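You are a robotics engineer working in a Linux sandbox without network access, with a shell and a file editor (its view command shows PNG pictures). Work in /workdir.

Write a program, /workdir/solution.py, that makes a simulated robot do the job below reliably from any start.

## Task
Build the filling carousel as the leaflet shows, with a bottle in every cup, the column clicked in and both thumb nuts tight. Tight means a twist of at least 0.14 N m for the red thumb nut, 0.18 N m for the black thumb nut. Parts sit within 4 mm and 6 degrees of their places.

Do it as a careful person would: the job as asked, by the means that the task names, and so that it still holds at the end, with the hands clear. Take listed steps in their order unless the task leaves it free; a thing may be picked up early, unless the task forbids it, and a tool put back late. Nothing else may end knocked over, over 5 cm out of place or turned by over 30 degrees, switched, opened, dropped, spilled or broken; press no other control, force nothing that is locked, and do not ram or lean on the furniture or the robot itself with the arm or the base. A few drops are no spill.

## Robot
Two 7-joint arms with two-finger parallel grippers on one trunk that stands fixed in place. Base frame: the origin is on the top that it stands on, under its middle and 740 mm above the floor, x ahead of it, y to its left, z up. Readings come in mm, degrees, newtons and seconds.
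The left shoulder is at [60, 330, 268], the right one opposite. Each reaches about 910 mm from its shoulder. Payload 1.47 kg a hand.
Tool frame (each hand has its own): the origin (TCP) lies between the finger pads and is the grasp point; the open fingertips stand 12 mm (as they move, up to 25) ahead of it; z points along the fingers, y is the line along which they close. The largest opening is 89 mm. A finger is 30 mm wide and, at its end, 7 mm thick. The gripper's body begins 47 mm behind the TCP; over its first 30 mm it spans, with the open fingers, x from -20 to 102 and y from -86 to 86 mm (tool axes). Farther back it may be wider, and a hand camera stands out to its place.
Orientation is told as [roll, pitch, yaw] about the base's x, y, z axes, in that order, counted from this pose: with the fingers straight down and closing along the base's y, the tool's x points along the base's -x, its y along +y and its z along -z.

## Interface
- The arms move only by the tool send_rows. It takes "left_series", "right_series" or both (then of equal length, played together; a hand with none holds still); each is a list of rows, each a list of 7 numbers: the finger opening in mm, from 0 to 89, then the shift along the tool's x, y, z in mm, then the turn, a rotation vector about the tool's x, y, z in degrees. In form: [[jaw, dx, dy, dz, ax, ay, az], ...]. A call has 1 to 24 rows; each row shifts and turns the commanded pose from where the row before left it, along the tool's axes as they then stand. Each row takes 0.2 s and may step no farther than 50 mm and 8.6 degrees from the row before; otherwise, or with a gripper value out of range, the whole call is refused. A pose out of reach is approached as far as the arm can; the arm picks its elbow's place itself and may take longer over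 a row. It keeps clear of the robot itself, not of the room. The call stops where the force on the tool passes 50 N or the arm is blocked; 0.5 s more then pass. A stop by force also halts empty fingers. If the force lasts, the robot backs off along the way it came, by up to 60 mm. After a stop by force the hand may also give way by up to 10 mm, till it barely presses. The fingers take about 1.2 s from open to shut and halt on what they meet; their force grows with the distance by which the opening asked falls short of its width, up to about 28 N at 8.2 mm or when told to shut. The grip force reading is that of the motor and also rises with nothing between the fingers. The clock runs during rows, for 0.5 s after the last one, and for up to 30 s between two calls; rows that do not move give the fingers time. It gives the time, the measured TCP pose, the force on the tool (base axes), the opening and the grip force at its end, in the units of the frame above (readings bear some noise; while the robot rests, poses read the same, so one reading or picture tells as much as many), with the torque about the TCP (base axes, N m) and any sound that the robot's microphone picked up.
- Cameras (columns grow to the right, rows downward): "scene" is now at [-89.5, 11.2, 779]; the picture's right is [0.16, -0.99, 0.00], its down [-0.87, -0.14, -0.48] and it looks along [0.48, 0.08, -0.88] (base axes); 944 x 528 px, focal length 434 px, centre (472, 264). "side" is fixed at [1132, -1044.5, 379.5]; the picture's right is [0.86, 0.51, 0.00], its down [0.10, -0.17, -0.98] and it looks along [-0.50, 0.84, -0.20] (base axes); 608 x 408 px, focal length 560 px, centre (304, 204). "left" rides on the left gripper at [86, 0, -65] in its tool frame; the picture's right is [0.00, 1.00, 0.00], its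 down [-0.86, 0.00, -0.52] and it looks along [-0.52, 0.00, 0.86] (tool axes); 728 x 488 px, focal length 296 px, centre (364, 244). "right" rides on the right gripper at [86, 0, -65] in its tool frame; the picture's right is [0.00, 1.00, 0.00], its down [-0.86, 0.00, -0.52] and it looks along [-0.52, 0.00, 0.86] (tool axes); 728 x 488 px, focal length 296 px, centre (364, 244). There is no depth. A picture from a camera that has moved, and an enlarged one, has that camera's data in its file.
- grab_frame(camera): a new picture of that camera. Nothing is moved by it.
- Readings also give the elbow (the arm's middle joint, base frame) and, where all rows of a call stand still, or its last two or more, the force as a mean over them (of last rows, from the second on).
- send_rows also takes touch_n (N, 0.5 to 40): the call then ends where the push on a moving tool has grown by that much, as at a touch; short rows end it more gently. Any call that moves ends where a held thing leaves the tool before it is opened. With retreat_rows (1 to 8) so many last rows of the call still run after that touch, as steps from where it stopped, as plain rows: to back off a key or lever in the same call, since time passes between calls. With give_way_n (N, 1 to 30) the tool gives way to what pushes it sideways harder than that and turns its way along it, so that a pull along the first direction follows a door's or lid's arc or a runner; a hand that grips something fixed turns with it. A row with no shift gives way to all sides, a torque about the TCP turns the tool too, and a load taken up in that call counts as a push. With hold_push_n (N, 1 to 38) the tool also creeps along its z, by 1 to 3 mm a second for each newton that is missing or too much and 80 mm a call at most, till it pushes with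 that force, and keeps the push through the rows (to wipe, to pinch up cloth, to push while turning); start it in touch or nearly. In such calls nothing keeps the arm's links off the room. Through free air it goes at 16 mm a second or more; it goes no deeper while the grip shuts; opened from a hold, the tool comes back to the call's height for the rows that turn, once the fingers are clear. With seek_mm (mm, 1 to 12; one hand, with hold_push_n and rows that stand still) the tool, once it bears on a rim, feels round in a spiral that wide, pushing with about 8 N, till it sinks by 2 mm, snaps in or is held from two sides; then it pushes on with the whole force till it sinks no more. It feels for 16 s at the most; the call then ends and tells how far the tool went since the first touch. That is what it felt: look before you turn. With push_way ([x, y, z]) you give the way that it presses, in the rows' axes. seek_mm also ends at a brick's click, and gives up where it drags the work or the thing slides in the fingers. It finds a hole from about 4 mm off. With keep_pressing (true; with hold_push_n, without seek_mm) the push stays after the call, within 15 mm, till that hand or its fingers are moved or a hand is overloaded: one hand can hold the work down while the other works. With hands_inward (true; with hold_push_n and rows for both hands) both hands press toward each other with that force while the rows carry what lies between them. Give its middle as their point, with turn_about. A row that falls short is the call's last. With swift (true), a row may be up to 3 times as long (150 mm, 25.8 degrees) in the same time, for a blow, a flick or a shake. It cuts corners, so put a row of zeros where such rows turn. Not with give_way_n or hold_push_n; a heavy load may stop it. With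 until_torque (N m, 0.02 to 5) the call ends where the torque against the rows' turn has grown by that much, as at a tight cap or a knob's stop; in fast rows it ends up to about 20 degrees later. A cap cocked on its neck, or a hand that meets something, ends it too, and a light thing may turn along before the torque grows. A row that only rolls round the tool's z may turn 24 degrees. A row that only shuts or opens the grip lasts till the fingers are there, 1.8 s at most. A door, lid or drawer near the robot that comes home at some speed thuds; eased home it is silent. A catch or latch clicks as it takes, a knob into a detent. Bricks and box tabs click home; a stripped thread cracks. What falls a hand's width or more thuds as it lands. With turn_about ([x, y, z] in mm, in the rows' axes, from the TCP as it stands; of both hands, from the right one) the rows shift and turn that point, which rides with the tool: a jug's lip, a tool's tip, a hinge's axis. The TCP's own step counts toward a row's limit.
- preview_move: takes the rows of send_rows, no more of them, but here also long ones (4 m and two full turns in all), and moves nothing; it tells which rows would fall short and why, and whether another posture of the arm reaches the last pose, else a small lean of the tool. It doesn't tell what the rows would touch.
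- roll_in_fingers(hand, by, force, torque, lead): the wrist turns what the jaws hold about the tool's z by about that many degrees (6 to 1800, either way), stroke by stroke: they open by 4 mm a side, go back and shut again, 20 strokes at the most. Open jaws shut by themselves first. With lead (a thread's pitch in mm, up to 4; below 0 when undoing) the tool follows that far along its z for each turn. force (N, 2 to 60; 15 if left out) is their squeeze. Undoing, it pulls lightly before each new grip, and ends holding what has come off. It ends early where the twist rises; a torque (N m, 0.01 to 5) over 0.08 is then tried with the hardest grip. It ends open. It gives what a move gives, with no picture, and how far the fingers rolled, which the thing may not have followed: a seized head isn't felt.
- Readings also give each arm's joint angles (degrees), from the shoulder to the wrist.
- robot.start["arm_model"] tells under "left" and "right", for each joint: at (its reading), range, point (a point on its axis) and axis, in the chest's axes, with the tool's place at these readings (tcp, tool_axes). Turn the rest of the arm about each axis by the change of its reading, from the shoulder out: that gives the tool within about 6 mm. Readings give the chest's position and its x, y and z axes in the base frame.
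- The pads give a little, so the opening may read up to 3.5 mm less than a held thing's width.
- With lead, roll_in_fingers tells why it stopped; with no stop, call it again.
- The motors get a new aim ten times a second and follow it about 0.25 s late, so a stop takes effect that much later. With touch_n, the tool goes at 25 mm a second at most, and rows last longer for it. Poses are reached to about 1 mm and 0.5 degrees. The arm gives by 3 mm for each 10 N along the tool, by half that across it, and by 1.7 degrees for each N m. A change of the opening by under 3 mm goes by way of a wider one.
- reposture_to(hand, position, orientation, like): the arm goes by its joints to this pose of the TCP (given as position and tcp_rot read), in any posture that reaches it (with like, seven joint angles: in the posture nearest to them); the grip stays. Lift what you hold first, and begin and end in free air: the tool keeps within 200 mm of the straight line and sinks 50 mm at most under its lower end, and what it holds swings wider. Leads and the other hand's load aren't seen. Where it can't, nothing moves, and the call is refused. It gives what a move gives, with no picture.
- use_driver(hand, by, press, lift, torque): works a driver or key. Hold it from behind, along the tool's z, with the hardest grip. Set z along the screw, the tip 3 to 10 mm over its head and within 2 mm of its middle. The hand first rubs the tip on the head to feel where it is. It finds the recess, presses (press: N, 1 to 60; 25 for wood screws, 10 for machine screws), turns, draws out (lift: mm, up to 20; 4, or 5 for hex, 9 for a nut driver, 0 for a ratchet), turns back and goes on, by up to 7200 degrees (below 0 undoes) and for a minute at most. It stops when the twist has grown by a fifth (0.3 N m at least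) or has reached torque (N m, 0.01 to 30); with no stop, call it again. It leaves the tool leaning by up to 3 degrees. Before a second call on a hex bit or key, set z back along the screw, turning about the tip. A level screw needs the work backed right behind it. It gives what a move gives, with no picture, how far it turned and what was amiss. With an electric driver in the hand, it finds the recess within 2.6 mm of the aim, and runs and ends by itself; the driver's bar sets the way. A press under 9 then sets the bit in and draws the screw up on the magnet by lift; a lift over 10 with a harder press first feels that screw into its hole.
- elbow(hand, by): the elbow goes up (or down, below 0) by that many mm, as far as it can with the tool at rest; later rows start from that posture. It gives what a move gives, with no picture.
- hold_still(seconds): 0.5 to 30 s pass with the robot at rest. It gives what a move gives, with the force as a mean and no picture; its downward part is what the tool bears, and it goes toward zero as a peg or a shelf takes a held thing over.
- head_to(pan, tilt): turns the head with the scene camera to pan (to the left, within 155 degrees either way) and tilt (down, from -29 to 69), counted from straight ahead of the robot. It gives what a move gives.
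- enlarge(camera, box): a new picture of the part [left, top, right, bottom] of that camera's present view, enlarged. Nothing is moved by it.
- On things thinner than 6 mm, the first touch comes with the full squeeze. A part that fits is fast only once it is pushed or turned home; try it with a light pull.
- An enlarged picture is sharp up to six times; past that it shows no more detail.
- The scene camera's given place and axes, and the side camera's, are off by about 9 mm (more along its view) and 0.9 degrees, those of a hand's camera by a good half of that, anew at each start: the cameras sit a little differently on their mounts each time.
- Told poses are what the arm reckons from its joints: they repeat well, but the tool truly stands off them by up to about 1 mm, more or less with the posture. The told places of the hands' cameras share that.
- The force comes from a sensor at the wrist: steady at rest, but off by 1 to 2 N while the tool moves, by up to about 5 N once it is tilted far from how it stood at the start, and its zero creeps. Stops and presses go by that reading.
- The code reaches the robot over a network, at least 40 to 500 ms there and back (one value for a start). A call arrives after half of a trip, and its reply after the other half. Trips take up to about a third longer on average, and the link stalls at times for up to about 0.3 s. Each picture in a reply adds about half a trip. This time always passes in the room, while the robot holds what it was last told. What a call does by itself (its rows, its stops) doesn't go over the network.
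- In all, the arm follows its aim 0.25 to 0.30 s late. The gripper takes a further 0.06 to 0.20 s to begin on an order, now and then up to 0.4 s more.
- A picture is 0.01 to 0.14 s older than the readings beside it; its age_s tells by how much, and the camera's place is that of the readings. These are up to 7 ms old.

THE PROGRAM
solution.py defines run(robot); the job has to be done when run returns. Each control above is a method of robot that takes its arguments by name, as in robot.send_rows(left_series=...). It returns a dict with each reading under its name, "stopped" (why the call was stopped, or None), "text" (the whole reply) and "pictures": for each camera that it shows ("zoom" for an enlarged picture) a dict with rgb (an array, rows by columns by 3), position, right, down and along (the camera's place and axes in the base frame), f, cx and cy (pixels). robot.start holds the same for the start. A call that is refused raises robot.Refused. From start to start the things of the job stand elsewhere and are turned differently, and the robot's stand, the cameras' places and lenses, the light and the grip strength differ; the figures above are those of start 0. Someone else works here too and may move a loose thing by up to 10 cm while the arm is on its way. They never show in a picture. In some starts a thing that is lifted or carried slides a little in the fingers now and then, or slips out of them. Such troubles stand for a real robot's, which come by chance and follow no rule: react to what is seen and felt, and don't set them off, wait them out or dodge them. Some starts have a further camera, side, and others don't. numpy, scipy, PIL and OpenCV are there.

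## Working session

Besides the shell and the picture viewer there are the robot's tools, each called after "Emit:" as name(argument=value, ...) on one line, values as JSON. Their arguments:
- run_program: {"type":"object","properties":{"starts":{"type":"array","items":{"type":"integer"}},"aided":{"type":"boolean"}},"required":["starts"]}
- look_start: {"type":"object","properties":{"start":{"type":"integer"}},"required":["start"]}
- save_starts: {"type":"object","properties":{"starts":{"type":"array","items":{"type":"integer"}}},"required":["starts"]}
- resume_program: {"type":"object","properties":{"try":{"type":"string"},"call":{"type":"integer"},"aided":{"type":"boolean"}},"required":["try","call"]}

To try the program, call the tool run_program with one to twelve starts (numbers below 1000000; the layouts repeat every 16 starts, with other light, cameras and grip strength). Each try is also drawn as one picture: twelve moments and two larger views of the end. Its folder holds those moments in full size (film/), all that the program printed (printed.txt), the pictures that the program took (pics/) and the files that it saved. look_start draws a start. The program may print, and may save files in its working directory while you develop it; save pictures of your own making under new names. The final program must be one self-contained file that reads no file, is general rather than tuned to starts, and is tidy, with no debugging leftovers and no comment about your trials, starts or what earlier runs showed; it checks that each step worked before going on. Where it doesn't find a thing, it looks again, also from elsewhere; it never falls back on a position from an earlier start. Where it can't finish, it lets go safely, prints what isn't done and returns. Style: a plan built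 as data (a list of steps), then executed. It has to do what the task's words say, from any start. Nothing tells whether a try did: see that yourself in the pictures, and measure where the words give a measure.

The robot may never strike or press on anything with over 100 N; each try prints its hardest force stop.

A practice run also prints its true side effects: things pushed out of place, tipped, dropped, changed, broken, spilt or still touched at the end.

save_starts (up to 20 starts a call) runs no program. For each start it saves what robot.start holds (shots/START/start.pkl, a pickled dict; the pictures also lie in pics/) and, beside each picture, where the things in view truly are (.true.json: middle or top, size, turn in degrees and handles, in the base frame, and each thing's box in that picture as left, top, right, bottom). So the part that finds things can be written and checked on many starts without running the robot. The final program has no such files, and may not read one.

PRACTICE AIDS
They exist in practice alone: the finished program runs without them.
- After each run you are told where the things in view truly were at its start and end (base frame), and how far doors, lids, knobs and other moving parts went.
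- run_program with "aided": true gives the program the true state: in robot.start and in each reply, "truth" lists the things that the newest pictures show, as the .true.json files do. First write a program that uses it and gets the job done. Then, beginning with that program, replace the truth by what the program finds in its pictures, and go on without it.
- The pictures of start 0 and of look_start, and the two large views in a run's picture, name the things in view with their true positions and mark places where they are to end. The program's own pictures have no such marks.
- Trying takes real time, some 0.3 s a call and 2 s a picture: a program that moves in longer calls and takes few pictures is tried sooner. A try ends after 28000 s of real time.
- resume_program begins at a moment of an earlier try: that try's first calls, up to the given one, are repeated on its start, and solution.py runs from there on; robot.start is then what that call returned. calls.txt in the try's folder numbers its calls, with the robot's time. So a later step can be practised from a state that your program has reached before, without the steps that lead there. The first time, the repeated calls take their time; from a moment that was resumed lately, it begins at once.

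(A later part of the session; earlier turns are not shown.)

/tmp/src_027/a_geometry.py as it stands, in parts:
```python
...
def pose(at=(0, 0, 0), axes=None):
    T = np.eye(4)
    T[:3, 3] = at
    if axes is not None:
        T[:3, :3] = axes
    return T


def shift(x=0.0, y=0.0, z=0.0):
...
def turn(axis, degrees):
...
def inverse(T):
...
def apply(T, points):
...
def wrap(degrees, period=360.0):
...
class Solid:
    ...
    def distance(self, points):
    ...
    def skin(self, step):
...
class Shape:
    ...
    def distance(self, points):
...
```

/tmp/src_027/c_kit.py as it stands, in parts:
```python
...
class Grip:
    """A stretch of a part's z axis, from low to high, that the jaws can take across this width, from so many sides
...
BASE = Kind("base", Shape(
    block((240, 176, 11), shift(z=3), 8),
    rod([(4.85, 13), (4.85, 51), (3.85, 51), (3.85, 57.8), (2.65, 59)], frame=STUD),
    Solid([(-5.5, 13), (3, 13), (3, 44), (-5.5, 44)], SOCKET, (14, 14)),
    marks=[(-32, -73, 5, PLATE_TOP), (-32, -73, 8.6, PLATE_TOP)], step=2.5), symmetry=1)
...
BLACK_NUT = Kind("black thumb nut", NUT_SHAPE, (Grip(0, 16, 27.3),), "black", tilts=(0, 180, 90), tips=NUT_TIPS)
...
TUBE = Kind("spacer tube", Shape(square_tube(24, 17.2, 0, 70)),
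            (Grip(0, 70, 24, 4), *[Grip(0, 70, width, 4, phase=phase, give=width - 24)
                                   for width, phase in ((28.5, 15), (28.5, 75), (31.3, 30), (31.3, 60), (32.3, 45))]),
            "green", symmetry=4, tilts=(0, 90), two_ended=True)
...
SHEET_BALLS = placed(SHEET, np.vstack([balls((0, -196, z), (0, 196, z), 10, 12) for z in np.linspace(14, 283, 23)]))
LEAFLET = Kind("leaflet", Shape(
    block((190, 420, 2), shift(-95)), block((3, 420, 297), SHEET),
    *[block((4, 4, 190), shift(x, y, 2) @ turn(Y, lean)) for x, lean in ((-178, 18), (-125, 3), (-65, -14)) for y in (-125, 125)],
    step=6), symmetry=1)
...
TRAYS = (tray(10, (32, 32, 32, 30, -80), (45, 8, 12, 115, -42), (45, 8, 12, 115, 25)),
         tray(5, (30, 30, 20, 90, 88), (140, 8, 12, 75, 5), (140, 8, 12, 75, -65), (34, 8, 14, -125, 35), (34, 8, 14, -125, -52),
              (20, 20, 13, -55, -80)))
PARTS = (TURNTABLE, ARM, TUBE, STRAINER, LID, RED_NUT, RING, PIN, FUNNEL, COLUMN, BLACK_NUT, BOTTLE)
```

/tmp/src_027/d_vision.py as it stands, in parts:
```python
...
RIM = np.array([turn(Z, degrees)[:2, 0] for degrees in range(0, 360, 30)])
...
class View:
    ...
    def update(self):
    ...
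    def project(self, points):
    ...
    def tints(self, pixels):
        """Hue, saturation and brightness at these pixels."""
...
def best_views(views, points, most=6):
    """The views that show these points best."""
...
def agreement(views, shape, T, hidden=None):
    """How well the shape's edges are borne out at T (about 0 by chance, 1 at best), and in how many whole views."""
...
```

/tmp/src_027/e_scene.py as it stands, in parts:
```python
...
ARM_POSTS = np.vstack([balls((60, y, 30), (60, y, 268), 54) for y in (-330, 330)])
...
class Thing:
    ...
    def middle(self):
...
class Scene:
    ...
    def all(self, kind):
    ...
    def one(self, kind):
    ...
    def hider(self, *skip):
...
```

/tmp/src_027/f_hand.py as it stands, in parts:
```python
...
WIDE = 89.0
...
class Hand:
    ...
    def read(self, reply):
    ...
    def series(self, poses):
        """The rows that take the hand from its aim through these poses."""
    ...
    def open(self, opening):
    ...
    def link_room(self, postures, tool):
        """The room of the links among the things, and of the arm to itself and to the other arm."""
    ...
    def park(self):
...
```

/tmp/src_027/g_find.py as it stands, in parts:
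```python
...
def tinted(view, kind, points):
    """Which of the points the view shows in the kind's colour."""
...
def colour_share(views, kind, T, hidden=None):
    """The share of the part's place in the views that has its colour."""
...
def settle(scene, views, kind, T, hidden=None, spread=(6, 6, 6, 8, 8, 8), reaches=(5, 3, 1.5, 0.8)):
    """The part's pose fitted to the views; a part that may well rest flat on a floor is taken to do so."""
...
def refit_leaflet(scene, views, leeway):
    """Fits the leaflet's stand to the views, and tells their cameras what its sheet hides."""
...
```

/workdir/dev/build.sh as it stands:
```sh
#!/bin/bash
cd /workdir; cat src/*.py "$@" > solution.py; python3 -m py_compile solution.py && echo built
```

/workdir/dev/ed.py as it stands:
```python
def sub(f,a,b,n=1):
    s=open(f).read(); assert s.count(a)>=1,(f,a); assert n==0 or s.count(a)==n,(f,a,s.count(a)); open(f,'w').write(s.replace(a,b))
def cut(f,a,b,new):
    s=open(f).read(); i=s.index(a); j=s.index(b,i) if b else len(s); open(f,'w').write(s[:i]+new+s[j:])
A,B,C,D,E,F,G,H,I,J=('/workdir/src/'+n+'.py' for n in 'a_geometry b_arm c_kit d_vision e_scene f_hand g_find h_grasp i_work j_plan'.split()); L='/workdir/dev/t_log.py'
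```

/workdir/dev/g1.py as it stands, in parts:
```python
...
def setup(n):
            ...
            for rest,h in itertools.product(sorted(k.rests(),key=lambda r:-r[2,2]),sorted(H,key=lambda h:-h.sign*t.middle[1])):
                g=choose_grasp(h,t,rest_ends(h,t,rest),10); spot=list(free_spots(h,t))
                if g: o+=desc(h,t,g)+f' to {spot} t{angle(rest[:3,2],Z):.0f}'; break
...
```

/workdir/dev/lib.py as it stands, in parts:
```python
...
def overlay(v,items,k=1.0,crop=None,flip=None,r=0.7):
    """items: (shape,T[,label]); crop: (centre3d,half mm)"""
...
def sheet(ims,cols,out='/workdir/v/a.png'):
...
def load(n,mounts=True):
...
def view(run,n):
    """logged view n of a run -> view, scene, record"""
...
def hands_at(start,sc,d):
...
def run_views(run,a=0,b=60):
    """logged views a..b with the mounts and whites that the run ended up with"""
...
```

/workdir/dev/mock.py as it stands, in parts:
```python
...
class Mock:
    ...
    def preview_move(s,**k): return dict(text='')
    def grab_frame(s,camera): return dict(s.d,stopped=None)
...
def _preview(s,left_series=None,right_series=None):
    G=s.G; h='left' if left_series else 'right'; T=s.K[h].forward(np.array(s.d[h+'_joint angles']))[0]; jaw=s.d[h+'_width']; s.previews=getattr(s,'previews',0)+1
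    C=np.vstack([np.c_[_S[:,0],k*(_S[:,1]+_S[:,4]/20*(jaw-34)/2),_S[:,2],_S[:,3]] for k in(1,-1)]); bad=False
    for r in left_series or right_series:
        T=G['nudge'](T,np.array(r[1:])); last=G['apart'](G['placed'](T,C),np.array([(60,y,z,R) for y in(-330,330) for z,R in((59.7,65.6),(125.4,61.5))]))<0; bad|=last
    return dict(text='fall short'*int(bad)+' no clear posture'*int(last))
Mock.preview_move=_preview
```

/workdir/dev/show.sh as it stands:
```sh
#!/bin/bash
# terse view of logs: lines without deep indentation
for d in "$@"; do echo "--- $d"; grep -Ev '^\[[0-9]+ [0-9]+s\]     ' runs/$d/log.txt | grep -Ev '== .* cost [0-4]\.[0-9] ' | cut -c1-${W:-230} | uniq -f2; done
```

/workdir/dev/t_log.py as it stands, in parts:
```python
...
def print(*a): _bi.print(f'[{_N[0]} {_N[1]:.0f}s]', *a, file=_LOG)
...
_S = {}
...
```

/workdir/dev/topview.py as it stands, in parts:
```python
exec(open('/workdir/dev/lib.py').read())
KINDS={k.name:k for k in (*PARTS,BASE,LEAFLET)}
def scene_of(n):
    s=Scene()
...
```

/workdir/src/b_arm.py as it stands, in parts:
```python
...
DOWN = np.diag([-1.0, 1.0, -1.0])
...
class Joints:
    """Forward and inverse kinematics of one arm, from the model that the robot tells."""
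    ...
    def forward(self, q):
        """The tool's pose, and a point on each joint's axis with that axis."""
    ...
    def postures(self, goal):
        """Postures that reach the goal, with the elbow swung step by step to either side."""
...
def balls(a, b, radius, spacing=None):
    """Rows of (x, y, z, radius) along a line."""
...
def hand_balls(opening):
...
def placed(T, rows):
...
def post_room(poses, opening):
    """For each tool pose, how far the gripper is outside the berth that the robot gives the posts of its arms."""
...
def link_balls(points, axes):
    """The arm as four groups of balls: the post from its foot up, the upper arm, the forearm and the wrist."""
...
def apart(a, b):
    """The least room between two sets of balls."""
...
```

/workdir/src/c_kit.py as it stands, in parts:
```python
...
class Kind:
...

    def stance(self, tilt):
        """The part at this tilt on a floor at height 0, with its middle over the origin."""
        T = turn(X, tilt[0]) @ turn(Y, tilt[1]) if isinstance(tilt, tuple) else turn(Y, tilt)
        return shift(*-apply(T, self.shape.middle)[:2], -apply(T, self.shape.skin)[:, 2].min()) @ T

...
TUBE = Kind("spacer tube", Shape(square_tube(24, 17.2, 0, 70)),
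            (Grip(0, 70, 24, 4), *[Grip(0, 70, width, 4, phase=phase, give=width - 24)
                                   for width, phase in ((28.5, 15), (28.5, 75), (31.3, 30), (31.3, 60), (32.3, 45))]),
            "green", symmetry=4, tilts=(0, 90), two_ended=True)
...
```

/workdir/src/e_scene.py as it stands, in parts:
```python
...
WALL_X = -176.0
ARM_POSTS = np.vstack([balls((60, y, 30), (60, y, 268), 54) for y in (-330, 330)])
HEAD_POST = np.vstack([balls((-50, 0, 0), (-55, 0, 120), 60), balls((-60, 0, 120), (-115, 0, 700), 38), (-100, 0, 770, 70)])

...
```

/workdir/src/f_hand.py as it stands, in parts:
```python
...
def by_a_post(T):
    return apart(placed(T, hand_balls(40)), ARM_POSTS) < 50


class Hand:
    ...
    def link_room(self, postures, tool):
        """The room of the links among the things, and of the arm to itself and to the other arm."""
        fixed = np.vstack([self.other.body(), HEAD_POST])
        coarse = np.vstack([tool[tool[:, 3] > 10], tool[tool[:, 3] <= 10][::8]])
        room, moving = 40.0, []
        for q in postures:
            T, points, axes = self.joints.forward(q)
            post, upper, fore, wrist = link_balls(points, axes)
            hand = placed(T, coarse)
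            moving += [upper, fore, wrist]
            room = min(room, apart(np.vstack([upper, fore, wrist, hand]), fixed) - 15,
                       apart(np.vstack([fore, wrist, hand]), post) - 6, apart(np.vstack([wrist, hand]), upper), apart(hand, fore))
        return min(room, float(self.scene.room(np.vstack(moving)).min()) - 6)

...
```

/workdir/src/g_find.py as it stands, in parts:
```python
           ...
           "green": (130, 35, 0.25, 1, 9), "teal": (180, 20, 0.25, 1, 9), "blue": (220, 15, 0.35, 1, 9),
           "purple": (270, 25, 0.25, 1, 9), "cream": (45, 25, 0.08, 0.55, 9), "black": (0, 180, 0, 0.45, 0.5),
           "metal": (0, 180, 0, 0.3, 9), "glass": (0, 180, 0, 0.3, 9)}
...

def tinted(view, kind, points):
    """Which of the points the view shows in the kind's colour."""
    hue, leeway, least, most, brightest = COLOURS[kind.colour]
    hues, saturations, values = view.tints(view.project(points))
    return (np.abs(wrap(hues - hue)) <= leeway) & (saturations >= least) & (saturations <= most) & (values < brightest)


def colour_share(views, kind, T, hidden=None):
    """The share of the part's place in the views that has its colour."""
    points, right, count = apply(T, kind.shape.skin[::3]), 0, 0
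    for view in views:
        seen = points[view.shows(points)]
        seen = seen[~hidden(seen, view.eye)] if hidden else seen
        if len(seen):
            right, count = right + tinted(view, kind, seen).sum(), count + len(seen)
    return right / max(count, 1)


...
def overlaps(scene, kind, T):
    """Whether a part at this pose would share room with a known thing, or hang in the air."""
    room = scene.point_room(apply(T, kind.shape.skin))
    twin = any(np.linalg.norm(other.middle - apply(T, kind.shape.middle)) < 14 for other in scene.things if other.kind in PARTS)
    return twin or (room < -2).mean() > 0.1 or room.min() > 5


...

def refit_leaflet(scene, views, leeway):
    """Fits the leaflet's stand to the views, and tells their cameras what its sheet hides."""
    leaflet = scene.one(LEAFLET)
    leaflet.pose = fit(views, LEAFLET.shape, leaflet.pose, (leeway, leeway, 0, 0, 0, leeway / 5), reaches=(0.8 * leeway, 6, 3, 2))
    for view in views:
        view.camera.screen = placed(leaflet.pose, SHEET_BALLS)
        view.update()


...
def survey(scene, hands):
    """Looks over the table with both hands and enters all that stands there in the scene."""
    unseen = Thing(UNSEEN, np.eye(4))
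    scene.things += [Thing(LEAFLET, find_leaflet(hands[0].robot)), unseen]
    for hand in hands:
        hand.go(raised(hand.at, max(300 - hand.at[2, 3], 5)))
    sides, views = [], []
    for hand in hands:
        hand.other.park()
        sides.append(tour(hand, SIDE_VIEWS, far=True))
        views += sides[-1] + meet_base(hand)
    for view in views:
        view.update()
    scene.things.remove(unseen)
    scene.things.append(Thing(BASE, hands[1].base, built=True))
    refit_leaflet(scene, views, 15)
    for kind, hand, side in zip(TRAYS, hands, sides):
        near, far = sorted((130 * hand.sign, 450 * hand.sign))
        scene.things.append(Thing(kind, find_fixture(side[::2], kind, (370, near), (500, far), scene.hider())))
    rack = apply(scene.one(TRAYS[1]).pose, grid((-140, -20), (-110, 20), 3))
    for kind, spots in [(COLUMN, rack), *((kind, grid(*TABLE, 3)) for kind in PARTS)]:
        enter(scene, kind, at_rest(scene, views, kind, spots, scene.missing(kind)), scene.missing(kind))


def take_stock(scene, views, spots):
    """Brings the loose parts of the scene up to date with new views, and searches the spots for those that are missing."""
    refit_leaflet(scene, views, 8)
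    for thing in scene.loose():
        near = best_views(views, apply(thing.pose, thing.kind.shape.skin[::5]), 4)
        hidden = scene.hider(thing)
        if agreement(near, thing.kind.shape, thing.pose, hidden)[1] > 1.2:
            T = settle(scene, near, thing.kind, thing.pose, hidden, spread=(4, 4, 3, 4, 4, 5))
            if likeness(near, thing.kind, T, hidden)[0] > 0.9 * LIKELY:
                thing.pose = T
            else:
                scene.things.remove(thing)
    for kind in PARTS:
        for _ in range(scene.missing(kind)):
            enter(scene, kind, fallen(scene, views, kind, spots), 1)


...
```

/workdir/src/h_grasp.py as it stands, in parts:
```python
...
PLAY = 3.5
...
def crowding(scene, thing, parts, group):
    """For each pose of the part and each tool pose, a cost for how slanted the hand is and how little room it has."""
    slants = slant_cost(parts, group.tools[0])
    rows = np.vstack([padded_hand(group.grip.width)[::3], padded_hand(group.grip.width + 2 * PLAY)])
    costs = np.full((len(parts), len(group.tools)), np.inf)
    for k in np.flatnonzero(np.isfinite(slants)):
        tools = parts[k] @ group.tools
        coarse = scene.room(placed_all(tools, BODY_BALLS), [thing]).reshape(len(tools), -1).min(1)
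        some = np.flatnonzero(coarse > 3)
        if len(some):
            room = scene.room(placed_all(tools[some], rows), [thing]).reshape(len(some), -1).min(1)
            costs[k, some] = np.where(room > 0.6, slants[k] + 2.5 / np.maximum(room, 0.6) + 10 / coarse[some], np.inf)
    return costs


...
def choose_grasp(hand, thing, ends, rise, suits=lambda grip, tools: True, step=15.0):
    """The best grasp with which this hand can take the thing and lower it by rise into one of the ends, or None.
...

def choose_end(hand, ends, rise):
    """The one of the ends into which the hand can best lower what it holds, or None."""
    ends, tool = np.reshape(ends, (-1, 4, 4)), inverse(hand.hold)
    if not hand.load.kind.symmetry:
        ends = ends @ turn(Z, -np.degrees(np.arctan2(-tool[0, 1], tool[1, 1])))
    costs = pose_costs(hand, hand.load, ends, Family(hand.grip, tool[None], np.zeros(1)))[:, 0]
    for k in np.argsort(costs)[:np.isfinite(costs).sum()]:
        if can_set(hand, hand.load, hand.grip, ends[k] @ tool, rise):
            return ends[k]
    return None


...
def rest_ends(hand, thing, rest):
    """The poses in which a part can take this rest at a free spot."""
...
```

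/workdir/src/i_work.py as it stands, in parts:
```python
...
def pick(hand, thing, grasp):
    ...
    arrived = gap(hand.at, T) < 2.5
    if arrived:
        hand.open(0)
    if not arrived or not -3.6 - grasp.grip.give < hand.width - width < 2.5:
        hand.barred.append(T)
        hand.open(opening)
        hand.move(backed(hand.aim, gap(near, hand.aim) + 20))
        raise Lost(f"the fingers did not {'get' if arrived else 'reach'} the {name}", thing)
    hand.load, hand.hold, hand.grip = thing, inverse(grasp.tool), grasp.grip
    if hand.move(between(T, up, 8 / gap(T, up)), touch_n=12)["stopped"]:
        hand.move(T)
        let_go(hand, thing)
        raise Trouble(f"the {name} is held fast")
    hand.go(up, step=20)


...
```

```bash
cd /workdir && cat > dev/t_res.py <<'E'

# ======== dev: go on from a logged moment (RES_RUN, RES_CALL); RES_DO(scene, hands, plan) replaces the rest if given
import glob as _gl
def survey(scene, hands):
    ns = sorted(int(_os.path.basename(f)[:-4]) for f in _gl.glob(f'/workdir/runs/{RES_RUN}/views/*.pkl'))
    ds = [_pk.load(open(f'/workdir/runs/{RES_RUN}/views/{n}.pkl', 'rb')) for n in ns]
    K = {k.name: k for k in (*PARTS, BASE, LEAFLET)}
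    d = next((d for n, d in zip(ns, ds) if n >= RES_VIEW), ds[-1])
    scene.things = [Thing(TRAYS[k] if isinstance(k, int) else K[k], T, b) for k, T, b in d['things']]
    s0 = _pk.load(open(f'/workdir/shots/{int(RES_RUN.split("start")[1]) % 16}/start.pkl', 'rb'))
    r = hands[0].robot; r.start = dict(r.start); r.start['pictures'] = {}
    for h in hands:
        m = [d for d in ds if d['side'] == h.side][-1]; h.camera.mount, h.camera.white = m['mount'], m['white']
        h.camera.screen = placed(scene.one(LEAFLET).pose, SHEET_BALLS); h.joints = Joints(s0, h.side); h.jaw = min(h.width, WIDE)
        r.start['pictures'][h.side] = r.grab_frame(camera=h.side)['pictures'][h.side]
        own = [d for n, d in zip(ns, ds) if d['side'] == h.side and n <= max(RES_VIEW, 70)][-1]
        h.base = next((T for k, T, b in own['things'] if k == 'base'), scene.one(BASE).pose)
    _S['hands'] = hands
    for kind in PARTS:
        for step, thing in zip([s for s in _S['plan'] if s.kind is kind], [t for t in scene.all(kind) if t.built]): step.part = thing
    if RES_DO: RES_DO(scene, hands, _S['plan'])
_mp = make_plan
def make_plan():
    _S['plan'] = _mp(); return _S['plan']
E
cat > /tmp/e.py <<'E'
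exec(open('/workdir/dev/ed.py').read())
sub(E,'''ARM_POSTS = np.vstack([balls((60, y, 30), (60, y, 268), 54) for y in (-330, 330)])
''','')
sub(F,'''    return apart(placed(T, hand_balls(40)), ARM_POSTS) < 50''','''    return post_room(T, 40)[0] < 20''')
sub(F,'''            room = min(room, apart(np.vstack([upper, fore, wrist, hand]), fixed) - 15,
                       apart(np.vstack([fore, wrist, hand]), post) - 6, apart(np.vstack([wrist, hand]), upper), apart(hand, fore))''',
'''            room = min(room, apart(np.vstack([upper, fore, wrist, hand]), fixed) - 20, apart(hand, post) - 16,
                       apart(np.vstack([fore, wrist]), post) - 34, apart(np.vstack([wrist, hand]), upper) - 30)''')
sub(H,'''            costs[k, some] = np.where(room > 0.6, slants[k] + 2.5 / np.maximum(room, 0.6) + 10 / coarse[some], np.inf)''',
'''            berth = post_room(tools[some], group.grip.width + 2 * PLAY)
            cost = slants[k] + 2.5 / np.maximum(room, 0.6) + 10 / coarse[some] + np.maximum(10 - berth, 0)
            costs[k, some] = np.where((room > 0.6) & (berth > -4), cost, np.inf)''')
sub(C,'''*[Grip(0, 70, width, 4, phase=phase, give=width - 24)
                                   for width, phase in ((28.5, 15), (28.5, 75), (31.3, 30), (31.3, 60), (32.3, 45))]),''',
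'''*[Grip(0, 70, 24 + give, 4, phase=sense * phase, give=give) for sense in (1, -1)
                                   for phase, give in ((7.5, 2.4), (15, 4.5), (22.5, 6.1), (30, 7.3), (41, 8.2))]),''')
E
python3 /tmp/e.py; grep -n "grips.index" src/*.py; sed -n 325,330p runs/027_start47/calls.txt; ls runs/027_start47/views | sort -n | awk -F. '$1>315 && $1<360' | tr '\n' ' '
```

```text
src/h_grasp.py:43:             + 2 * kind.grips.index(grip))
src/h_grasp.py:151:        least = slant_cost(starts, tool).min() + slant_cost(ends, tool).min(initial=np.inf) + 2 * kind.grips.index(grip)
325 588.5 s send_rows
326 589.9 s send_rows
327 590.0 s enlarge
328 593.8 s reposture_to
329 596.1 s reposture_to
330 613.0 s send_rows
319.pkl 319.png 320.pkl 320.png 327.pkl 327.png 354.pkl 354.png 355.pkl 355.png 357.pkl 357.png 358.pkl 358.png 
```

```bash
cd /workdir && cat > /tmp/e.py <<'E'
exec(open('/workdir/dev/ed.py').read())
sub(H,'+ 2 * kind.grips.index(grip)','+ kind.rank(grip)',2)
sub(C,'''    def stance(self, tilt):''','''    def rank(self, grip):
        """A cost for taking another grip than the first."""
        return 2 * (grip != self.grips[0]) + grip.give / 2

    def stance(self, tilt):''')
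E
python3 /tmp/e.py; cat > /tmp/a.py <<'E'
import sys; sys.argv=['x']; __name__='x'
exec(open('/workdir/dev/g1.py').read())
sc,r,H=setup(15); sc.things=[]; h=H[1]; rng=np.random.default_rng(1); out={}
for jaw in (22.,34.,58.):
    L=[]
    while len(L)<130:
        a=rng.uniform(-100,100); R=rng.uniform(80,150); z=rng.uniform(10,100)
        T=shift(60+R*np.cos(np.radians(a)),-330+R*np.sin(np.radians(a)),z)@turn(Z,a+rng.uniform(-110,110))@turn(Y,rng.uniform(0,66))@pose(axes=DOWN)@turn(Z,rng.choice([0,180]))
        if abs(post_room(T,jaw)[0])>9: continue
        tool=hand_balls(round(jaw))
        if (placed(T,tool)[:,2]-tool[:,3]).min()<0: continue
        rooms=[h.link_room([q],tool) for q in h.joints.postures(T)]
        if max(rooms,default=-9)>0: L.append((T,max(rooms)))
    out[jaw]=L
pickle.dump(out,open('/workdir/data/prev2.pkl','wb'))
E
time OMP_NUM_THREADS=1 python3 /tmp/a.py
cat > /tmp/cfg.py <<'E'

RES_RUN, RES_VIEW = '027_start47', 354
def RES_DO(scene, hands, plan):
    h = hands[1]; h.park(); res = []
    for jaw, L in _pk.load(open('/workdir/data/prev2.pkl', 'rb')).items():
        h.open(jaw)
        for T, room in L: res.append((jaw, T, room, h.robot.r.preview_move(**h.series([T]))['text']))
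    _pk.dump(res, open('res.pkl', 'wb'))
    scene.things.append(Thing(TUBE, shift(111, -217) @ turn(Z, -82))) if not scene.one(TUBE) else None
E
dev/build.sh dev/t_log.py /tmp/cfg.py dev/t_res.py; OMP_NUM_THREADS=1 python3 dev/g5.py 15 TUBE 111,-217,-82
```

```text
built
[111.0, -217.0, -82.0] ('r c18.7 w30 l60 tip4,47.5', array([ 0.84, -0.22,  0.5 ])) 30 s previews 21
    ['rows'] [ 508. -444.    0.]
real	0m6.149s
user	0m6.103s
sys	0m0.036s
```

Emit:
resume_program(try="027_start47", call=329)

```text
start 47: the program ran to its end; ended at 1244 s after 702 calls; force stops 0; side effects: none; picture: runs/029_start47/film.png
truly, at the start (base frame, mm): carousel base middle [388.0, 53.0, 30.0], turned 89.0 degrees; thrust ring middle [370.0, -327.0, 16.0], turned 90.0 degrees; turntable middle [533.0, -290.0, 27.0], turned 30.0 degrees; index pin middle [506.0, -29.0, 22.0], turned -180.0 degrees; ruled bottle middle [500.0, 226.0, 44.0], turned 11.0 degrees; ruled bottle middle [426.0, 504.0, 40.0], turned -8.0 degrees; ruled bottle middle [501.0, 339.0, 44.0], turned -22.0 degrees; ruled bottle middle [398.0, 336.0, 44.0], turned 122.0 degrees; ruled bottle middle [210.0, 510.0, 40.0], turned -54.0 degrees; ruled bottle middle [419.0, 228.0, 44.0], turned -60.0 degrees; spacer tube middle [111.0, -217.0, 35.0], turned -82.0 degrees; funnel arm middle [553.0, -12.0, 15.0], turned 82.0 degrees; collar funnel middle [536.0, 142.0, 29.0], turned 109.0 degrees; strainer middle [616.0, 260.0, 9.0], turned -178.0 degrees; dust lid middle [437.0, 405.0, 17.0], turned 90.0 degrees; square column middle [300.0, -247.0, 22.0], turned -73.0 degrees
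truly, at the end (base frame, mm): carousel base middle [388.0, 53.0, 30.0], turned 89.0 degrees; thrust ring middle [388.0, 21.0, 17.0], turned 83.0 degrees; turntable middle [387.0, 21.0, 34.0], turned 29.0 degrees; index pin middle [460.0, 19.0, 26.0], turned 89.0 degrees; ruled bottle middle [344.0, 48.0, 63.0], turned -9.0 degrees; ruled bottle middle [342.0, -4.0, 63.0], turned -3.0 degrees; ruled bottle middle [389.0, 73.0, 63.0], turned -15.0 degrees; ruled bottle middle [432.0, -7.0, 63.0], turned 107.0 degrees; ruled bottle middle [433.0, 46.0, 63.0], turned -5.0 degrees; ruled bottle middle [386.0, -31.0, 63.0], turned -69.0 degrees; spacer tube middle [391.0, 136.0, 85.0], turned -91.0 degrees; funnel arm middle [390.0, 105.0, 135.0], turned 89.0 degrees; collar funnel middle [389.0, 74.0, 135.0], turned 109.0 degrees; strainer middle [388.0, 74.0, 167.0], turned 175.0 degrees; dust lid middle [388.0, 74.0, 183.0], turned 96.0 degrees; square column middle [390.0, 136.0, 87.0], turned -1.0 degrees
calls 312 sim 1244 cpu 97 real 803 MB 333
```

```bash
cd /workdir; W=200 dev/show.sh 029_start47 | head -50; cat > /tmp/a.py <<'E'
exec(open('/workdir/dev/lib.py').read())
res=pickle.load(open('/workdir/runs/029_start47/res.pkl','rb'))
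A=np.array([(j,post_room(T,j)[0],room,'no clear' in t,'fall short' in t) for j,T,room,t in res])
for j in (22,34,58):
    a=A[A[:,0]==j]; print(j,[(lo,int(a[(a[:,1]>=lo)&(a[:,1]<lo+3),3].sum()),int(((a[:,1]>=lo)&(a[:,1]<lo+3)).sum())) for lo in range(-9,9,3)])
print(np.sort(A[(A[:,1]>3)&(A[:,3]>0),2]).round(), np.sort(A[(A[:,1]>3)&(A[:,3]==0),2]).round()[:20])
E
OMP_NUM_THREADS=1 python3 /tmp/a.py
```

```text
--- 029_start47
[5 632s] == spacer tube [ 111. -217.   35.] t0 right None 1cpu
[5 632s] == spacer tube [ 111. -217.   35.] t0 left None 1cpu
[8 662s]   SHORT preview_move right hand would fall short: row 1 (row 1: the arm would meet the robot's body; short by 7.0 mm and 1.0 degrees; no clear posture reaches the last pose from here; it does
[22 670s] == spacer tube [ 111. -217.   35.] t0 right cost 17.6 w30.1 slant 53 tip [-1.5 -3.7 52.5] 24cpu
[32 686s] spacer tube: the fingers did not reach the spacer tube
[55 711s] stock 5cpu gone ['black thumb nut'] new [('spacer tube', [112.0, -217.0, 35.0], 0), ('black thumb nut', [116.0, -216.0, 8.0], 0)] missing []
[55 711s] == spacer tube [ 112. -217.   35.] t0 right None 1cpu
[57 722s] == spacer tube [ 112. -217.   35.] t0 left None 1cpu
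[67 734s] == spacer tube [ 112. -217.   35.] t0 right cost 16.5 w30.1 slant 53 tip [-3.7  1.5 52.5] 19cpu
[77 752s] spacer tube: the fingers did not reach the spacer tube
[98 775s] stock 4cpu gone ['black thumb nut'] new [('spacer tube', [111.0, -217.0, 34.0], 0), ('black thumb nut', [112.0, -210.0, 9.0], 42)] missing []
[98 775s] == spacer tube [ 111. -217.   34.] t0 right None 1cpu
[100 785s] == spacer tube [ 111. -217.   34.] t0 left None 1cpu
[107 796s] == spacer tube [ 111. -217.   34.] t0 right cost 16.3 w30.1 slant 45 tip [ 0.   0.  52.5] 17cpu
[120 820s]  SLID spacer tube [-14.8  -0.3   7.9   0.3 -12.9  -0. ] w 24.0  g [0.7 0.  0.7] 0.71 0.72
[125 826s] spacer tube: the spacer tube is not where it was
[141 846s] stock 5cpu gone ['black thumb nut'] new [('spacer tube', [377.0, -218.0, 16.0], 90), ('black thumb nut', [395.0, -260.0, 12.0], 0)] missing []
[141 846s] == spacer tube [ 377. -218.   16.] t90 right cost 11.8 w24 slant 45 tip [ 0.   0.  42.5] 2cpu
[216 1106s]    roll r torqu=0.22 | fingers rolled: 549.0 / strokes: 6 / stopped: the twist at the wrist rose to the torque asked for | F [-1.4 -1.1 -0.2] w 41.6 at [390.9 136.7 178.9]
[222 1112s]    tighten True [0.21, 0.24, 0.27, 0.09]
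[312 1244s] The carousel is built.
[312 1244s] END [312, 1243.6]
22 [(-9, 12, 18), (-6, 12, 21), (-3, 10, 22), (0, 6, 24), (3, 0, 19), (6, 3, 26)]
34 [(-9, 6, 9), (-6, 10, 20), (-3, 13, 30), (0, 3, 19), (3, 4, 25), (6, 1, 27)]
58 [(-9, 14, 17), (-6, 10, 22), (-3, 8, 15), (0, 3, 19), (3, 1, 25), (6, 2, 32)]
[ 3.  5.  9.  9.  9. 10. 11. 12. 12. 15. 16.] [0. 1. 2. 2. 2. 3. 4. 4. 5. 5. 6. 7. 7. 7. 7. 8. 8. 8. 9. 9.]
```

```bash
cd /workdir && sed -n 4,42p runs/029_start47/log.txt | cut -c1-260; ls runs/029_start47/views | sort -n | grep png | head -40 | tr '\n' ' '
```

```text
[9 662s]   SHORT preview_move right hand would fall short: row 1 (row 1: the arm would meet the robot's body; short by 7.0 mm and 1.0 degrees; no clear posture reaches the last pose from here; it does with the tool turned by [-12.0, 3.0, 9.0] degrees about the
[22 670s] == spacer tube [ 111. -217.   35.] t0 right cost 17.6 w30.1 slant 53 tip [-1.5 -3.7 52.5] 24cpu
[25 681s]      track [ 1.2  0.7 -0.   0.  -0.  -0. ] 0.87 1.00
[28 682s]      track [-0.1 -0.  -0.   0.  -0.   0.4] 0.85 1.00
[30 685s]      send r touch=7 | row 1 (right hand): TOUCH | F [-1.2 -0.6 -0.2] w 36.8 at [ 151.2 -226.    85.7]
[32 686s] spacer tube: the fingers did not reach the spacer tube
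[55 711s] stock 5cpu gone ['black thumb nut'] new [('spacer tube', [112.0, -217.0, 35.0], 0), ('black thumb nut', [116.0, -216.0, 8.0], 0)] missing []
[55 711s] == spacer tube [ 112. -217.   35.] t0 right None 1cpu
[57 722s] == spacer tube [ 112. -217.   35.] t0 left None 1cpu
[67 734s] == spacer tube [ 112. -217.   35.] t0 right cost 16.5 w30.1 slant 53 tip [-3.7  1.5 52.5] 19cpu
[70 747s]      track [ 0.6  0.7 -0.1  0.  -0.   0.2] 0.86 0.90
[73 748s]      track [-0.   0.1 -0.   0.  -0.   0.6] 0.86 0.86
[75 751s]      send r touch=7 | row 1 (right hand): TOUCH | F [-1.2 -0.8  0.1] w 36.8 at [ 145.3 -224.5   82. ]
[77 752s] spacer tube: the fingers did not reach the spacer tube
[98 775s] stock 4cpu gone ['black thumb nut'] new [('spacer tube', [111.0, -217.0, 34.0], 0), ('black thumb nut', [112.0, -210.0, 9.0], 42)] missing []
[98 775s] == spacer tube [ 111. -217.   34.] t0 right None 1cpu
[100 785s] == spacer tube [ 111. -217.   34.] t0 left None 1cpu
[107 796s] == spacer tube [ 111. -217.   34.] t0 right cost 16.3 w30.1 slant 45 tip [ 0.   0.  52.5] 17cpu
[110 809s]      track [ 0.6  0.8  0.4  0.  -0.   0. ] 0.86 0.97
[113 810s]      track [-0.1 -0.  -0.   0.  -0.   0.2] 0.86 0.97
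[115 814s]      send r touch=7 |  | F [-1.  -0.6 -0.3] w 36.8 at [ 128.6 -220.6   70.1]
[117 816s]      send r touch=12 |  | F [-1.1 -0.4 -0.3] w 24.0 at [ 133.8 -222.8   75.4]
[120 820s]  SLID spacer tube [-14.8  -0.3   7.9   0.3 -12.9  -0. ] w 24.0  g [0.7 0.  0.7] 0.71 0.72
[122 824s]      send r touch=3 | row 1 (right hand): TOUCH | F [-1.1 -0.8  1.8] w 24.0 at [ 423.9 -237.2   82.6]
[125 826s] spacer tube: the spacer tube is not where it was
[141 846s] stock 5cpu gone ['black thumb nut'] new [('spacer tube', [377.0, -218.0, 16.0], 90), ('black thumb nut', [395.0, -260.0, 12.0], 0)] missing []
[141 846s] == spacer tube [ 377. -218.   16.] t90 right cost 11.8 w24 slant 45 tip [ 0.   0.  42.5] 2cpu
[146 861s]      track [ 0.3 -0.   0.1 -0.   0.  -0.2] 0.87 1.00
[149 862s]      track [ 0.  0. -0. -0. -0. -0.] 0.80 1.00
[151 866s]      send r touch=7 |  | F [-1.1 -0.3 -0.1] w 44.0 at [ 386.3 -222.2   33.2]
[153 869s]      send r touch=12 |  | F [-1.1 -0.6 -0.3] w 24.0 at [ 386.  -222.1   41.3]
[158 874s]      hold spacer tube [ 0.2  0.2  0.7  0.   0.2 -0. ] w 24.0  g [0.7 0.  0.7] 0.72 0.52
[160 874s]      base [0. 0. 0.] onto [-0.3  0.  -0.  -0.  -0.   0.5]
[164 883s]      send r touch=6 | row 3 (right hand): TOUCH | F [-0.1 -1.1  0.8] w 24.0 at [372.6 136.9  95.7]
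[164 883s]      sink 0.5
[167 885s]      sits spacer tube [ 0.6  0.2  0.2 -0.2 -0.  -0.5] 0.86 0.89 
[167 885s] == funnel arm [552. -11.  15.] t0 right cost 3.4 w25.6 slant 0 tip [-0.  0. 14.] 1cpu
[173 896s]      track [ 1.5 -1.2  0.1  0.   0.  -0. ] 0.85 1.00
[176 897s]      track [ 0.  -0.1 -0.   0.  -0.  -0. ] 0.88 1.00
25.png 28.png 37.png 38.png 40.png 41.png 43.png 44.png 46.png 47.png 51.png 53.png 55.png 70.png 73.png 82.png 83.png 85.png 86.png 88.png 89.png 91.png 92.png 94.png 96.png 98.png 110.png 113.png 120.png 125.png 131.png 132.png 134.png 135.png 137.png 138.png 140.png 141.png 146.png 149.png 
```

```bash
cd /workdir && cat > /tmp/a.py <<'E'
exec(open('/workdir/dev/lib.py').read())
ims=[]
for n in (25,70,110,120):
    v,sc,d=view('029_start47',n); ims.append(overlay(v,[(LEAFLET.shape,sc.one(LEAFLET).pose),(TUBE.shape,sc.one(TUBE).pose)],k=0.85))
sheet(ims,2)
for n,stop in ((28,[151.2,-226,85.7]),(73,[145.3,-224.5,82]),(113,[128.6,-220.6,70.1])):
    v,sc,d=view('029_start47',n); T=pose(stop,d['at'][:3,:3]); B=hand_balls(37); R=sc.room(placed(T,B),[sc.one(TUBE)]); k=R.argsort()[:3]
    print(d['at'][:3,3],'back',-T[:3,2],'cam',T[:3,0],R[k],B[k].round().tolist(), placed(T,B)[k[0]], 'tube', TUBE.shape.distance(apply(inverse(sc.one(TUBE).pose),placed(T,B)[:,:3])).min(), sc.one(LEAFLET).pose[:2,3], 'links',[round(sc.room(b).min()) for b in link_balls(*hands_at(47,sc,d)[1].joints.forward(d['q'])[1:])])
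E
OMP_NUM_THREADS=1 python3 /tmp/a.py
```

```text
[ 158.4 -228.    91.6] back [ 0.77 -0.2   0.61] cam [-0.59  0.15  0.79] [2.74 4.16 4.64] [[5.0, 46.0, -38.0, 14.0], [-5.0, 46.0, -38.0, 14.0], [5.0, 45.0, -47.0, 14.0]] [ 188.72 -188.66  112.68   14.  ] tube 13.907737702841048 [256.31  38.63] links [-74, 40, 40, 40]
[ 158.2 -228.    91.7] back [ 0.77 -0.2   0.61] cam [-0.59  0.15  0.79] [5.51 5.96 6.88] [[5.0, 45.0, -47.0, 14.0], [5.0, 46.0, -38.0, 14.0], [-5.0, 46.0, -38.0, 14.0]] [ 189.76 -189.13  114.55   14.  ] tube 8.790698051452637 [256.11  41.11] links [-74, 40, 40, 40]
[ 153.9 -227.4   96.1] back [ 0.69 -0.18  0.71] cam [ 0.68 -0.18 -0.71] [7.5  7.62 8.49] [[-5.0, -45.0, -65.0, 14.0], [-5.0, -45.0, -56.0, 14.0], [5.0, -45.0, -56.0, 14.0]] [ 181.02 -187.3   119.42   14.  ] tube 4.800000190734863 [251.99  44.17] links [-74, 40, 40, 40]
```

View /workdir/v/a.png

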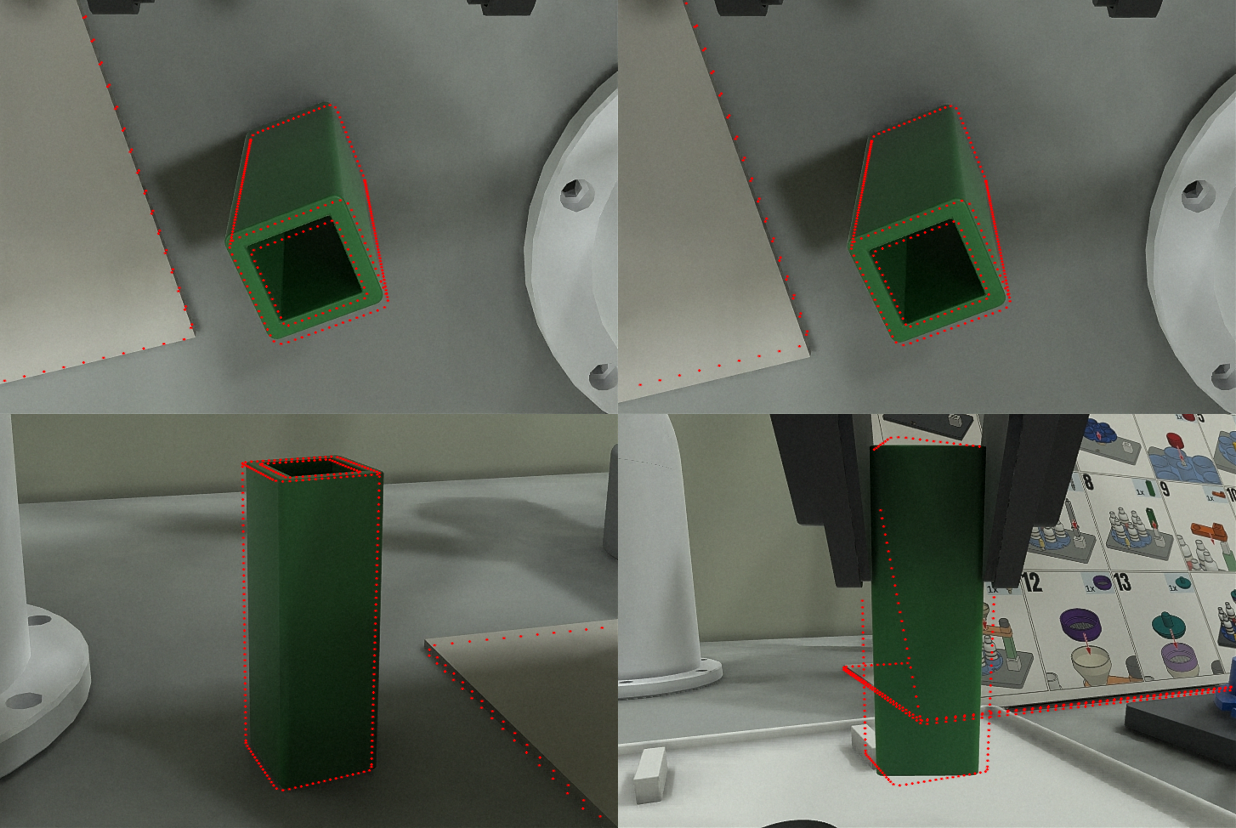

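```bash
cd /workdir && cat > /tmp/a.py <<'E'
exec(open('/workdir/dev/lib.py').read())
vs=run_views('029_start47',37,55); _,sc,d=view('029_start47',37); t=sc.one(BLACK_NUT); print(t.middle)
for v in vs: v.camera.screen=placed(sc.one(LEAFLET).pose,SHEET_BALLS); v.update()
near=best_views(vs,apply(t.pose,t.kind.shape.skin[::5]),4); hid=sc.hider(t)
T=settle(sc,near,t.kind,t.pose,hid,spread=(4,4,3,4,4,5)); print(apply(T,t.kind.shape.middle),agreement(near,t.kind.shape,T,hid),colour_share(near,t.kind,T,hid))
ims=[]
for v in near:
    P=apply(T,t.kind.shape.skin[::3]); print(v.n,agreement([v],t.kind.shape,T,hid),np.percentile(v.tints(v.project(P)),[20,50,80],axis=1).T.round(2).tolist()); ims.append(overlay(v,[(t.kind.shape,T)],crop=(t.middle,50,280)))
sheet(ims,4)
E
OMP_NUM_THREADS=1 python3 /tmp/a.py
```

```text
[ 393.94 -259.85   12.02]
[ 394.72 -259.37   12.  ] (np.float64(0.8984385555617214), 4.0) 0.15178571428571427
38 (np.float64(0.8702872092474686), 1.0) [[201.12, 209.5, 216.86], [0.07, 0.09, 0.12], [0.47, 0.52, 0.62]]
41 (np.float64(0.8890607815584153), 1.0) [[205.84, 211.99, 219.27], [0.07, 0.1, 0.12], [0.55, 0.66, 0.69]]
44 (np.float64(0.8354946775344315), 1.0) [[204.92, 212.21, 218.38], [0.08, 0.09, 0.11], [0.62, 0.64, 0.72]]
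47 (np.float64(0.8295999956526005), 1.0) [[206.15, 209.6, 216.79], [0.06, 0.09, 0.11], [0.5, 0.51, 0.83]]
```

View /workdir/v/a.png

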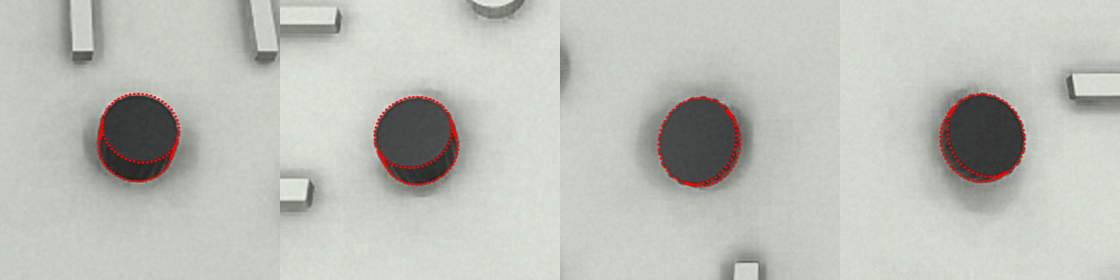

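```bash
cd /workdir && cat > /tmp/a.py <<'E'
exec(open('/workdir/dev/topview.py').read().split("if __name__")[0])
def stat(tag,vs,sc):
    t=sc.one(BLACK_NUT); P=apply(t.pose,t.kind.shape.skin[::3]); out=[]
    for v in best_views(vs,P,5):
        H=v.tints(v.project(P)); bg=v.tints(v.project(t.middle*(1,1,0)+np.c_[RIM*26,np.zeros(12)]))
        out.append((np.median(H[2]),np.median(H[2])/np.median(bg[2]),np.median(H[1]),np.median(H[2])*v.camera.white.mean()))
    o=np.array(out); print(tag,round(t.middle[2]),'white',round(vs[0].camera.white.mean()),'rel',o[:,0],'local',o[:,1],'sat',o[:,2].max().round(2),'abs',o[:,3].round())
for n in range(16):
    vs,d=load(n); stat(n,vs,scene_of(n))
for run in ('022_start4','026_start16','026_start31','027_start17','027_start47'):
    vs=run_views(run,0,56); ns=sorted(int(os.path.basename(f)[:-4]) for f in glob.glob(f'/workdir/runs/{run}/views/*.pkl')); stat(run,vs,view(run,[n for n in ns if n>57][0])[1])
E
OMP_NUM_THREADS=1 python3 /tmp/a.py
```

```text
0 8 white 106 rel [0.38 0.78 0.57 0.73 0.41] local [0.36 0.58 0.72 0.57 0.35] sat 0.05 abs [41. 83. 63. 80. 45.]
1 8 white 110 rel [0.65 0.41 0.37 0.53 0.6 ] local [0.52 0.44 0.35 0.61 0.54] sat 0.06 abs [71. 54. 48. 69. 78.]
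2 12 white 132 rel [0.49 0.55 0.33 0.56 0.56] local [0.35 0.35 0.27 0.45 0.36] sat 0.06 abs [52. 59. 36. 60. 60.]
3 8 white 108 rel [0.41 0.37 0.31 0.35 0.43] local [0.4  0.36 0.35 0.33 0.4 ] sat 0.06 abs [44. 40. 34. 36. 44.]
4 8 white 111 rel [0.33 0.41 0.34 0.43 0.43] local [0.34 0.38 0.37 0.49 0.34] sat 0.05 abs [37. 40. 33. 42. 42.]
5 8 white 126 rel [1.22 0.3  0.18 0.23 1.27] local [1.   0.35 0.31 0.36 1.03] sat 0.06 abs [153.  42.  25.  32. 178.]
6 8 white 129 rel [0.85 0.5  0.45 0.72 0.45] local [0.62 0.4  0.35 0.52 0.36] sat 0.04 abs [109.  64.  57.  92.  58.]
7 8 white 109 rel [  0.32   0.28   0.29   0.44 130.5 ] local [0.34 0.32 0.34 0.48 1.12] sat 0.18 abs [ 34.  30.  30.  46. 130.]
8 8 white 127 rel [0.53 0.52 0.55 0.53 0.5 ] local [0.44 0.44 0.54 0.45 0.44] sat 0.06 abs [67. 66. 63. 61. 58.]
9 8 white 121 rel [0.34 0.31 0.29 0.38 0.35] local [0.33 0.29 0.31 0.39 0.32] sat 0.03 abs [39. 36. 34. 43. 40.]
10 8 white 111 rel [0.38 0.31 0.39 0.42 0.61] local [0.32 0.42 0.41 0.5  0.55] sat 0.04 abs [42. 34. 52. 56. 82.]
11 8 white 132 rel [0.71 0.46 0.41 0.49 0.49] local [0.63 0.42 0.32 0.45 0.41] sat 0.03 abs [109.  72.  64.  76.  75.]
12 8 white 134 rel [0.4  0.29 0.49 0.59 0.35] local [0.31 0.27 0.51 0.57 0.28] sat 0.07 abs [53. 39. 61. 74. 44.]
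13 12 white 118 rel [0.47 0.46 0.37 0.33 0.67] local [0.37 0.37 0.27 0.25 0.41] sat 0.04 abs [56. 45. 36. 32. 66.]
14 12 white 141 rel [0.33 0.53 0.39 0.56 0.53] local [0.26 0.37 0.28 0.45 0.37] sat 0.06 abs [39. 61. 46. 65. 62.]
15 12 white 128 rel [0.42 0.69 0.3  0.45 0.57] local [0.29 0.46 0.22 0.34 0.34] sat 0.08 abs [48. 78. 33. 51. 64.]Traceback (most recent call last):
  File "/tmp/a.py", line 11, in <module>
    vs=run_views(run,0,56); ns=sorted(int(os.path.basename(f)[:-4]) for f in glob.glob(f'/workdir/runs/{run}/views/*.pkl')); stat(run,vs,view(run,[n for n in ns if n>57][0])[1])
  File "<string>", line 97, in run_views
  File "<string>", line 80, in view
KeyError: 'things not yet seen'
```

```bash
cd /workdir && cat > /tmp/e.py <<'E'
exec(open('/workdir/dev/ed.py').read())
sub(G,'"black": (0, 180, 0, 0.45, 0.5)','"black": (0, 180, 0, 0.45, 0.58)')
sub(G,'''def tinted(view, kind, points):
    """Which of the points the view shows in the kind's colour."""''','''def tinted(view, kind, points, shine=1.0):
    """Which of the points the view shows in the kind's colour, where that may shine so much brighter."""''')
sub(G,'(values < brightest)','(values < brightest * shine)')
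sub(G,'tinted(view, kind, seen).sum()','tinted(view, kind, seen, 1.5).sum()')
sub(G,'''    twin = any(np.linalg.norm(other.middle - apply(T, kind.shape.middle)) < 14 for other in scene.things if other.kind in PARTS)
    return twin or (room < -2).mean() > 0.1 or room.min() > 5''','''    others = [other for other in scene.things if other.kind in PARTS]
    twin = any(np.linalg.norm(other.middle - apply(T, kind.shape.middle)) < 14 for other in others)
    pierced = any((kind.shape.distance(apply(inverse(T) @ other.pose, other.kind.shape.skin)) < -2.5).sum() > 12 for other in others)
    return twin or pierced or (room < -2).mean() > 0.1 or room.min() > 5''')
sub(G,'''    refit_leaflet(scene, views, 8)
''','')
sub(G,'''def refit_leaflet(scene, views, leeway):''','''def refit_leaflet(scene, views):''')
sub(G,'(leeway, leeway, 0, 0, 0, leeway / 5), reaches=(0.8 * leeway, 6, 3, 2))','(15, 15, 0, 0, 0, 3), reaches=(12, 6, 3, 2))')
sub(G,'refit_leaflet(scene, views, 15)','refit_leaflet(scene, views)')
sub(H,'''def choose_end(hand''','''def jaw_azimuth(tool):
    """From which side of the part's axis a tool with this pose in the part's frame comes."""
    return float(np.degrees(np.arctan2(-tool[0, 1], tool[1, 1])))


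def choose_end(hand''')
sub(H,'turn(Z, -np.degrees(np.arctan2(-tool[0, 1], tool[1, 1])))','turn(Z, -jaw_azimuth(tool))')
sub(I,'''    hand.load, hand.hold, hand.grip = thing, inverse(grasp.tool), grasp.grip
''','''    hand.load, hand.hold, hand.grip = thing, inverse(grasp.tool), grasp.grip
    if grasp.grip.give and hand.width < width - grasp.grip.give / 2:
        hand.hold, hand.grip = hand.hold @ turn(Z, wrap(jaw_azimuth(grasp.tool), 90)), thing.kind.grips[0]
''')
s=open('/workdir/dev/mock.py').read(); i=s.index('    C=np.vstack'); j=s.index('    return dict(text=\'fall')
s=s[:i]+'''    bad=False
    for r in left_series or right_series:
        T=G['nudge'](T,np.array(r[1:])); last=G['post_room'](T,jaw)[0]<1; bad|=last
'''+s[j:]; open('/workdir/dev/mock.py','w').write(s)
sub('/workdir/dev/topview.py',"KINDS={k.name:k for k in (*PARTS,BASE,LEAFLET)}\n","")
sub('/workdir/dev/g1.py',"g=choose_grasp(h,t,rest_ends(h,t,rest),10);","g=choose_grasp(h,t,rest_ends(h,t,rest),10,step=7.5);")
E
python3 /tmp/e.py; export OMP_NUM_THREADS=1; (time python3 dev/g1.py 0 1 2 3 4 5 6 7 > /tmp/g1a.txt 2>&1 &  python3 dev/g1.py 8 9 10 11 12 13 14 15 > /tmp/g1b.txt 2>&1; wait); cat /tmp/g1a.txt /tmp/g1b.txt | cut -c1-420
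```

```text
0 red thumb nut aside [ 130. -207.    8.] r c13.9 w27 l52 tip8,14.5 to [array([ 388., -228.,    4.]), array([ 400., -300.,    4.])] t0 12s | bottle l c6.3 w19 l30 tip4,70.0
1 red thumb nut aside [ 198. -334.    8.] r c6.6 w27 l15 tip4,7.0 to [array([ 400., -288.,    4.]), array([ 436., -216.,    0.])] t0 8s
2 bottle l c6.1 w19 l30 tip4,70.0 | funnel aside [440. 189.  21.] l c17.5 w51 l24 tip0,40.0 to [array([352., 288.,   4.]), array([580., 120.,   0.])] t0 5s
3 
4 bottle l c6.2 w19 l30 tip4,70.0
5 black thumb nut aside [ 152. -225.    8.] r c9.2 w27 l30 tip8,10.0 to [array([ 424., -216.,    4.]), array([ 376., -276.,    4.])] t0 8s
6 red thumb nut aside [ 214. -315.    8.] r c6.0 w27 l15 tip4,7.0 to [array([ 388., -264.,    4.]), array([ 424., -192.,    4.])] t0 13s
7 red thumb nut aside [ 158. -264.    8.] r c7.5 w27 l22 tip12,8.5 to [array([ 412., -216.,    4.]), array([ 412., -288.,    4.])] t0 11s | bottle l c6.2 w19 l30 tip4,70.0
8 bottle l c6.8 w19 l30 tip4,70.0
9 red thumb nut aside [ 186. -231.    8.] r c7.3 w27 l22 tip12,8.5 to [array([ 388., -228.,    4.]), array([ 436., -168.,    4.])] t0 11s | black thumb nut aside [ 202. -292.    8.] r c6.0 w27 l15 tip4,7.0 to [array([ 388., -228.,    4.]), array([ 436., -168.,    4.])] t0 13s
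10 red thumb nut aside [ 205. -353.    9.] r c6.3 w27 l15 tip4,7.0 to [array([ 400., -288.,    4.]), array([ 400., -360.,    4.])] t0 11s
11 
12 
13 strainer l c8.3 w52 l30 tip4,11.5
14 
15 spacer tube aside [ 111. -215.   35.] r c18.9 w30 l60 tip4,57.5 to [array([ 352., -180.,    4.]), array([ 424., -180.,    4.])] t0 33s
real	4m10.001s
user	4m6.621s
sys	0m1.873s
```

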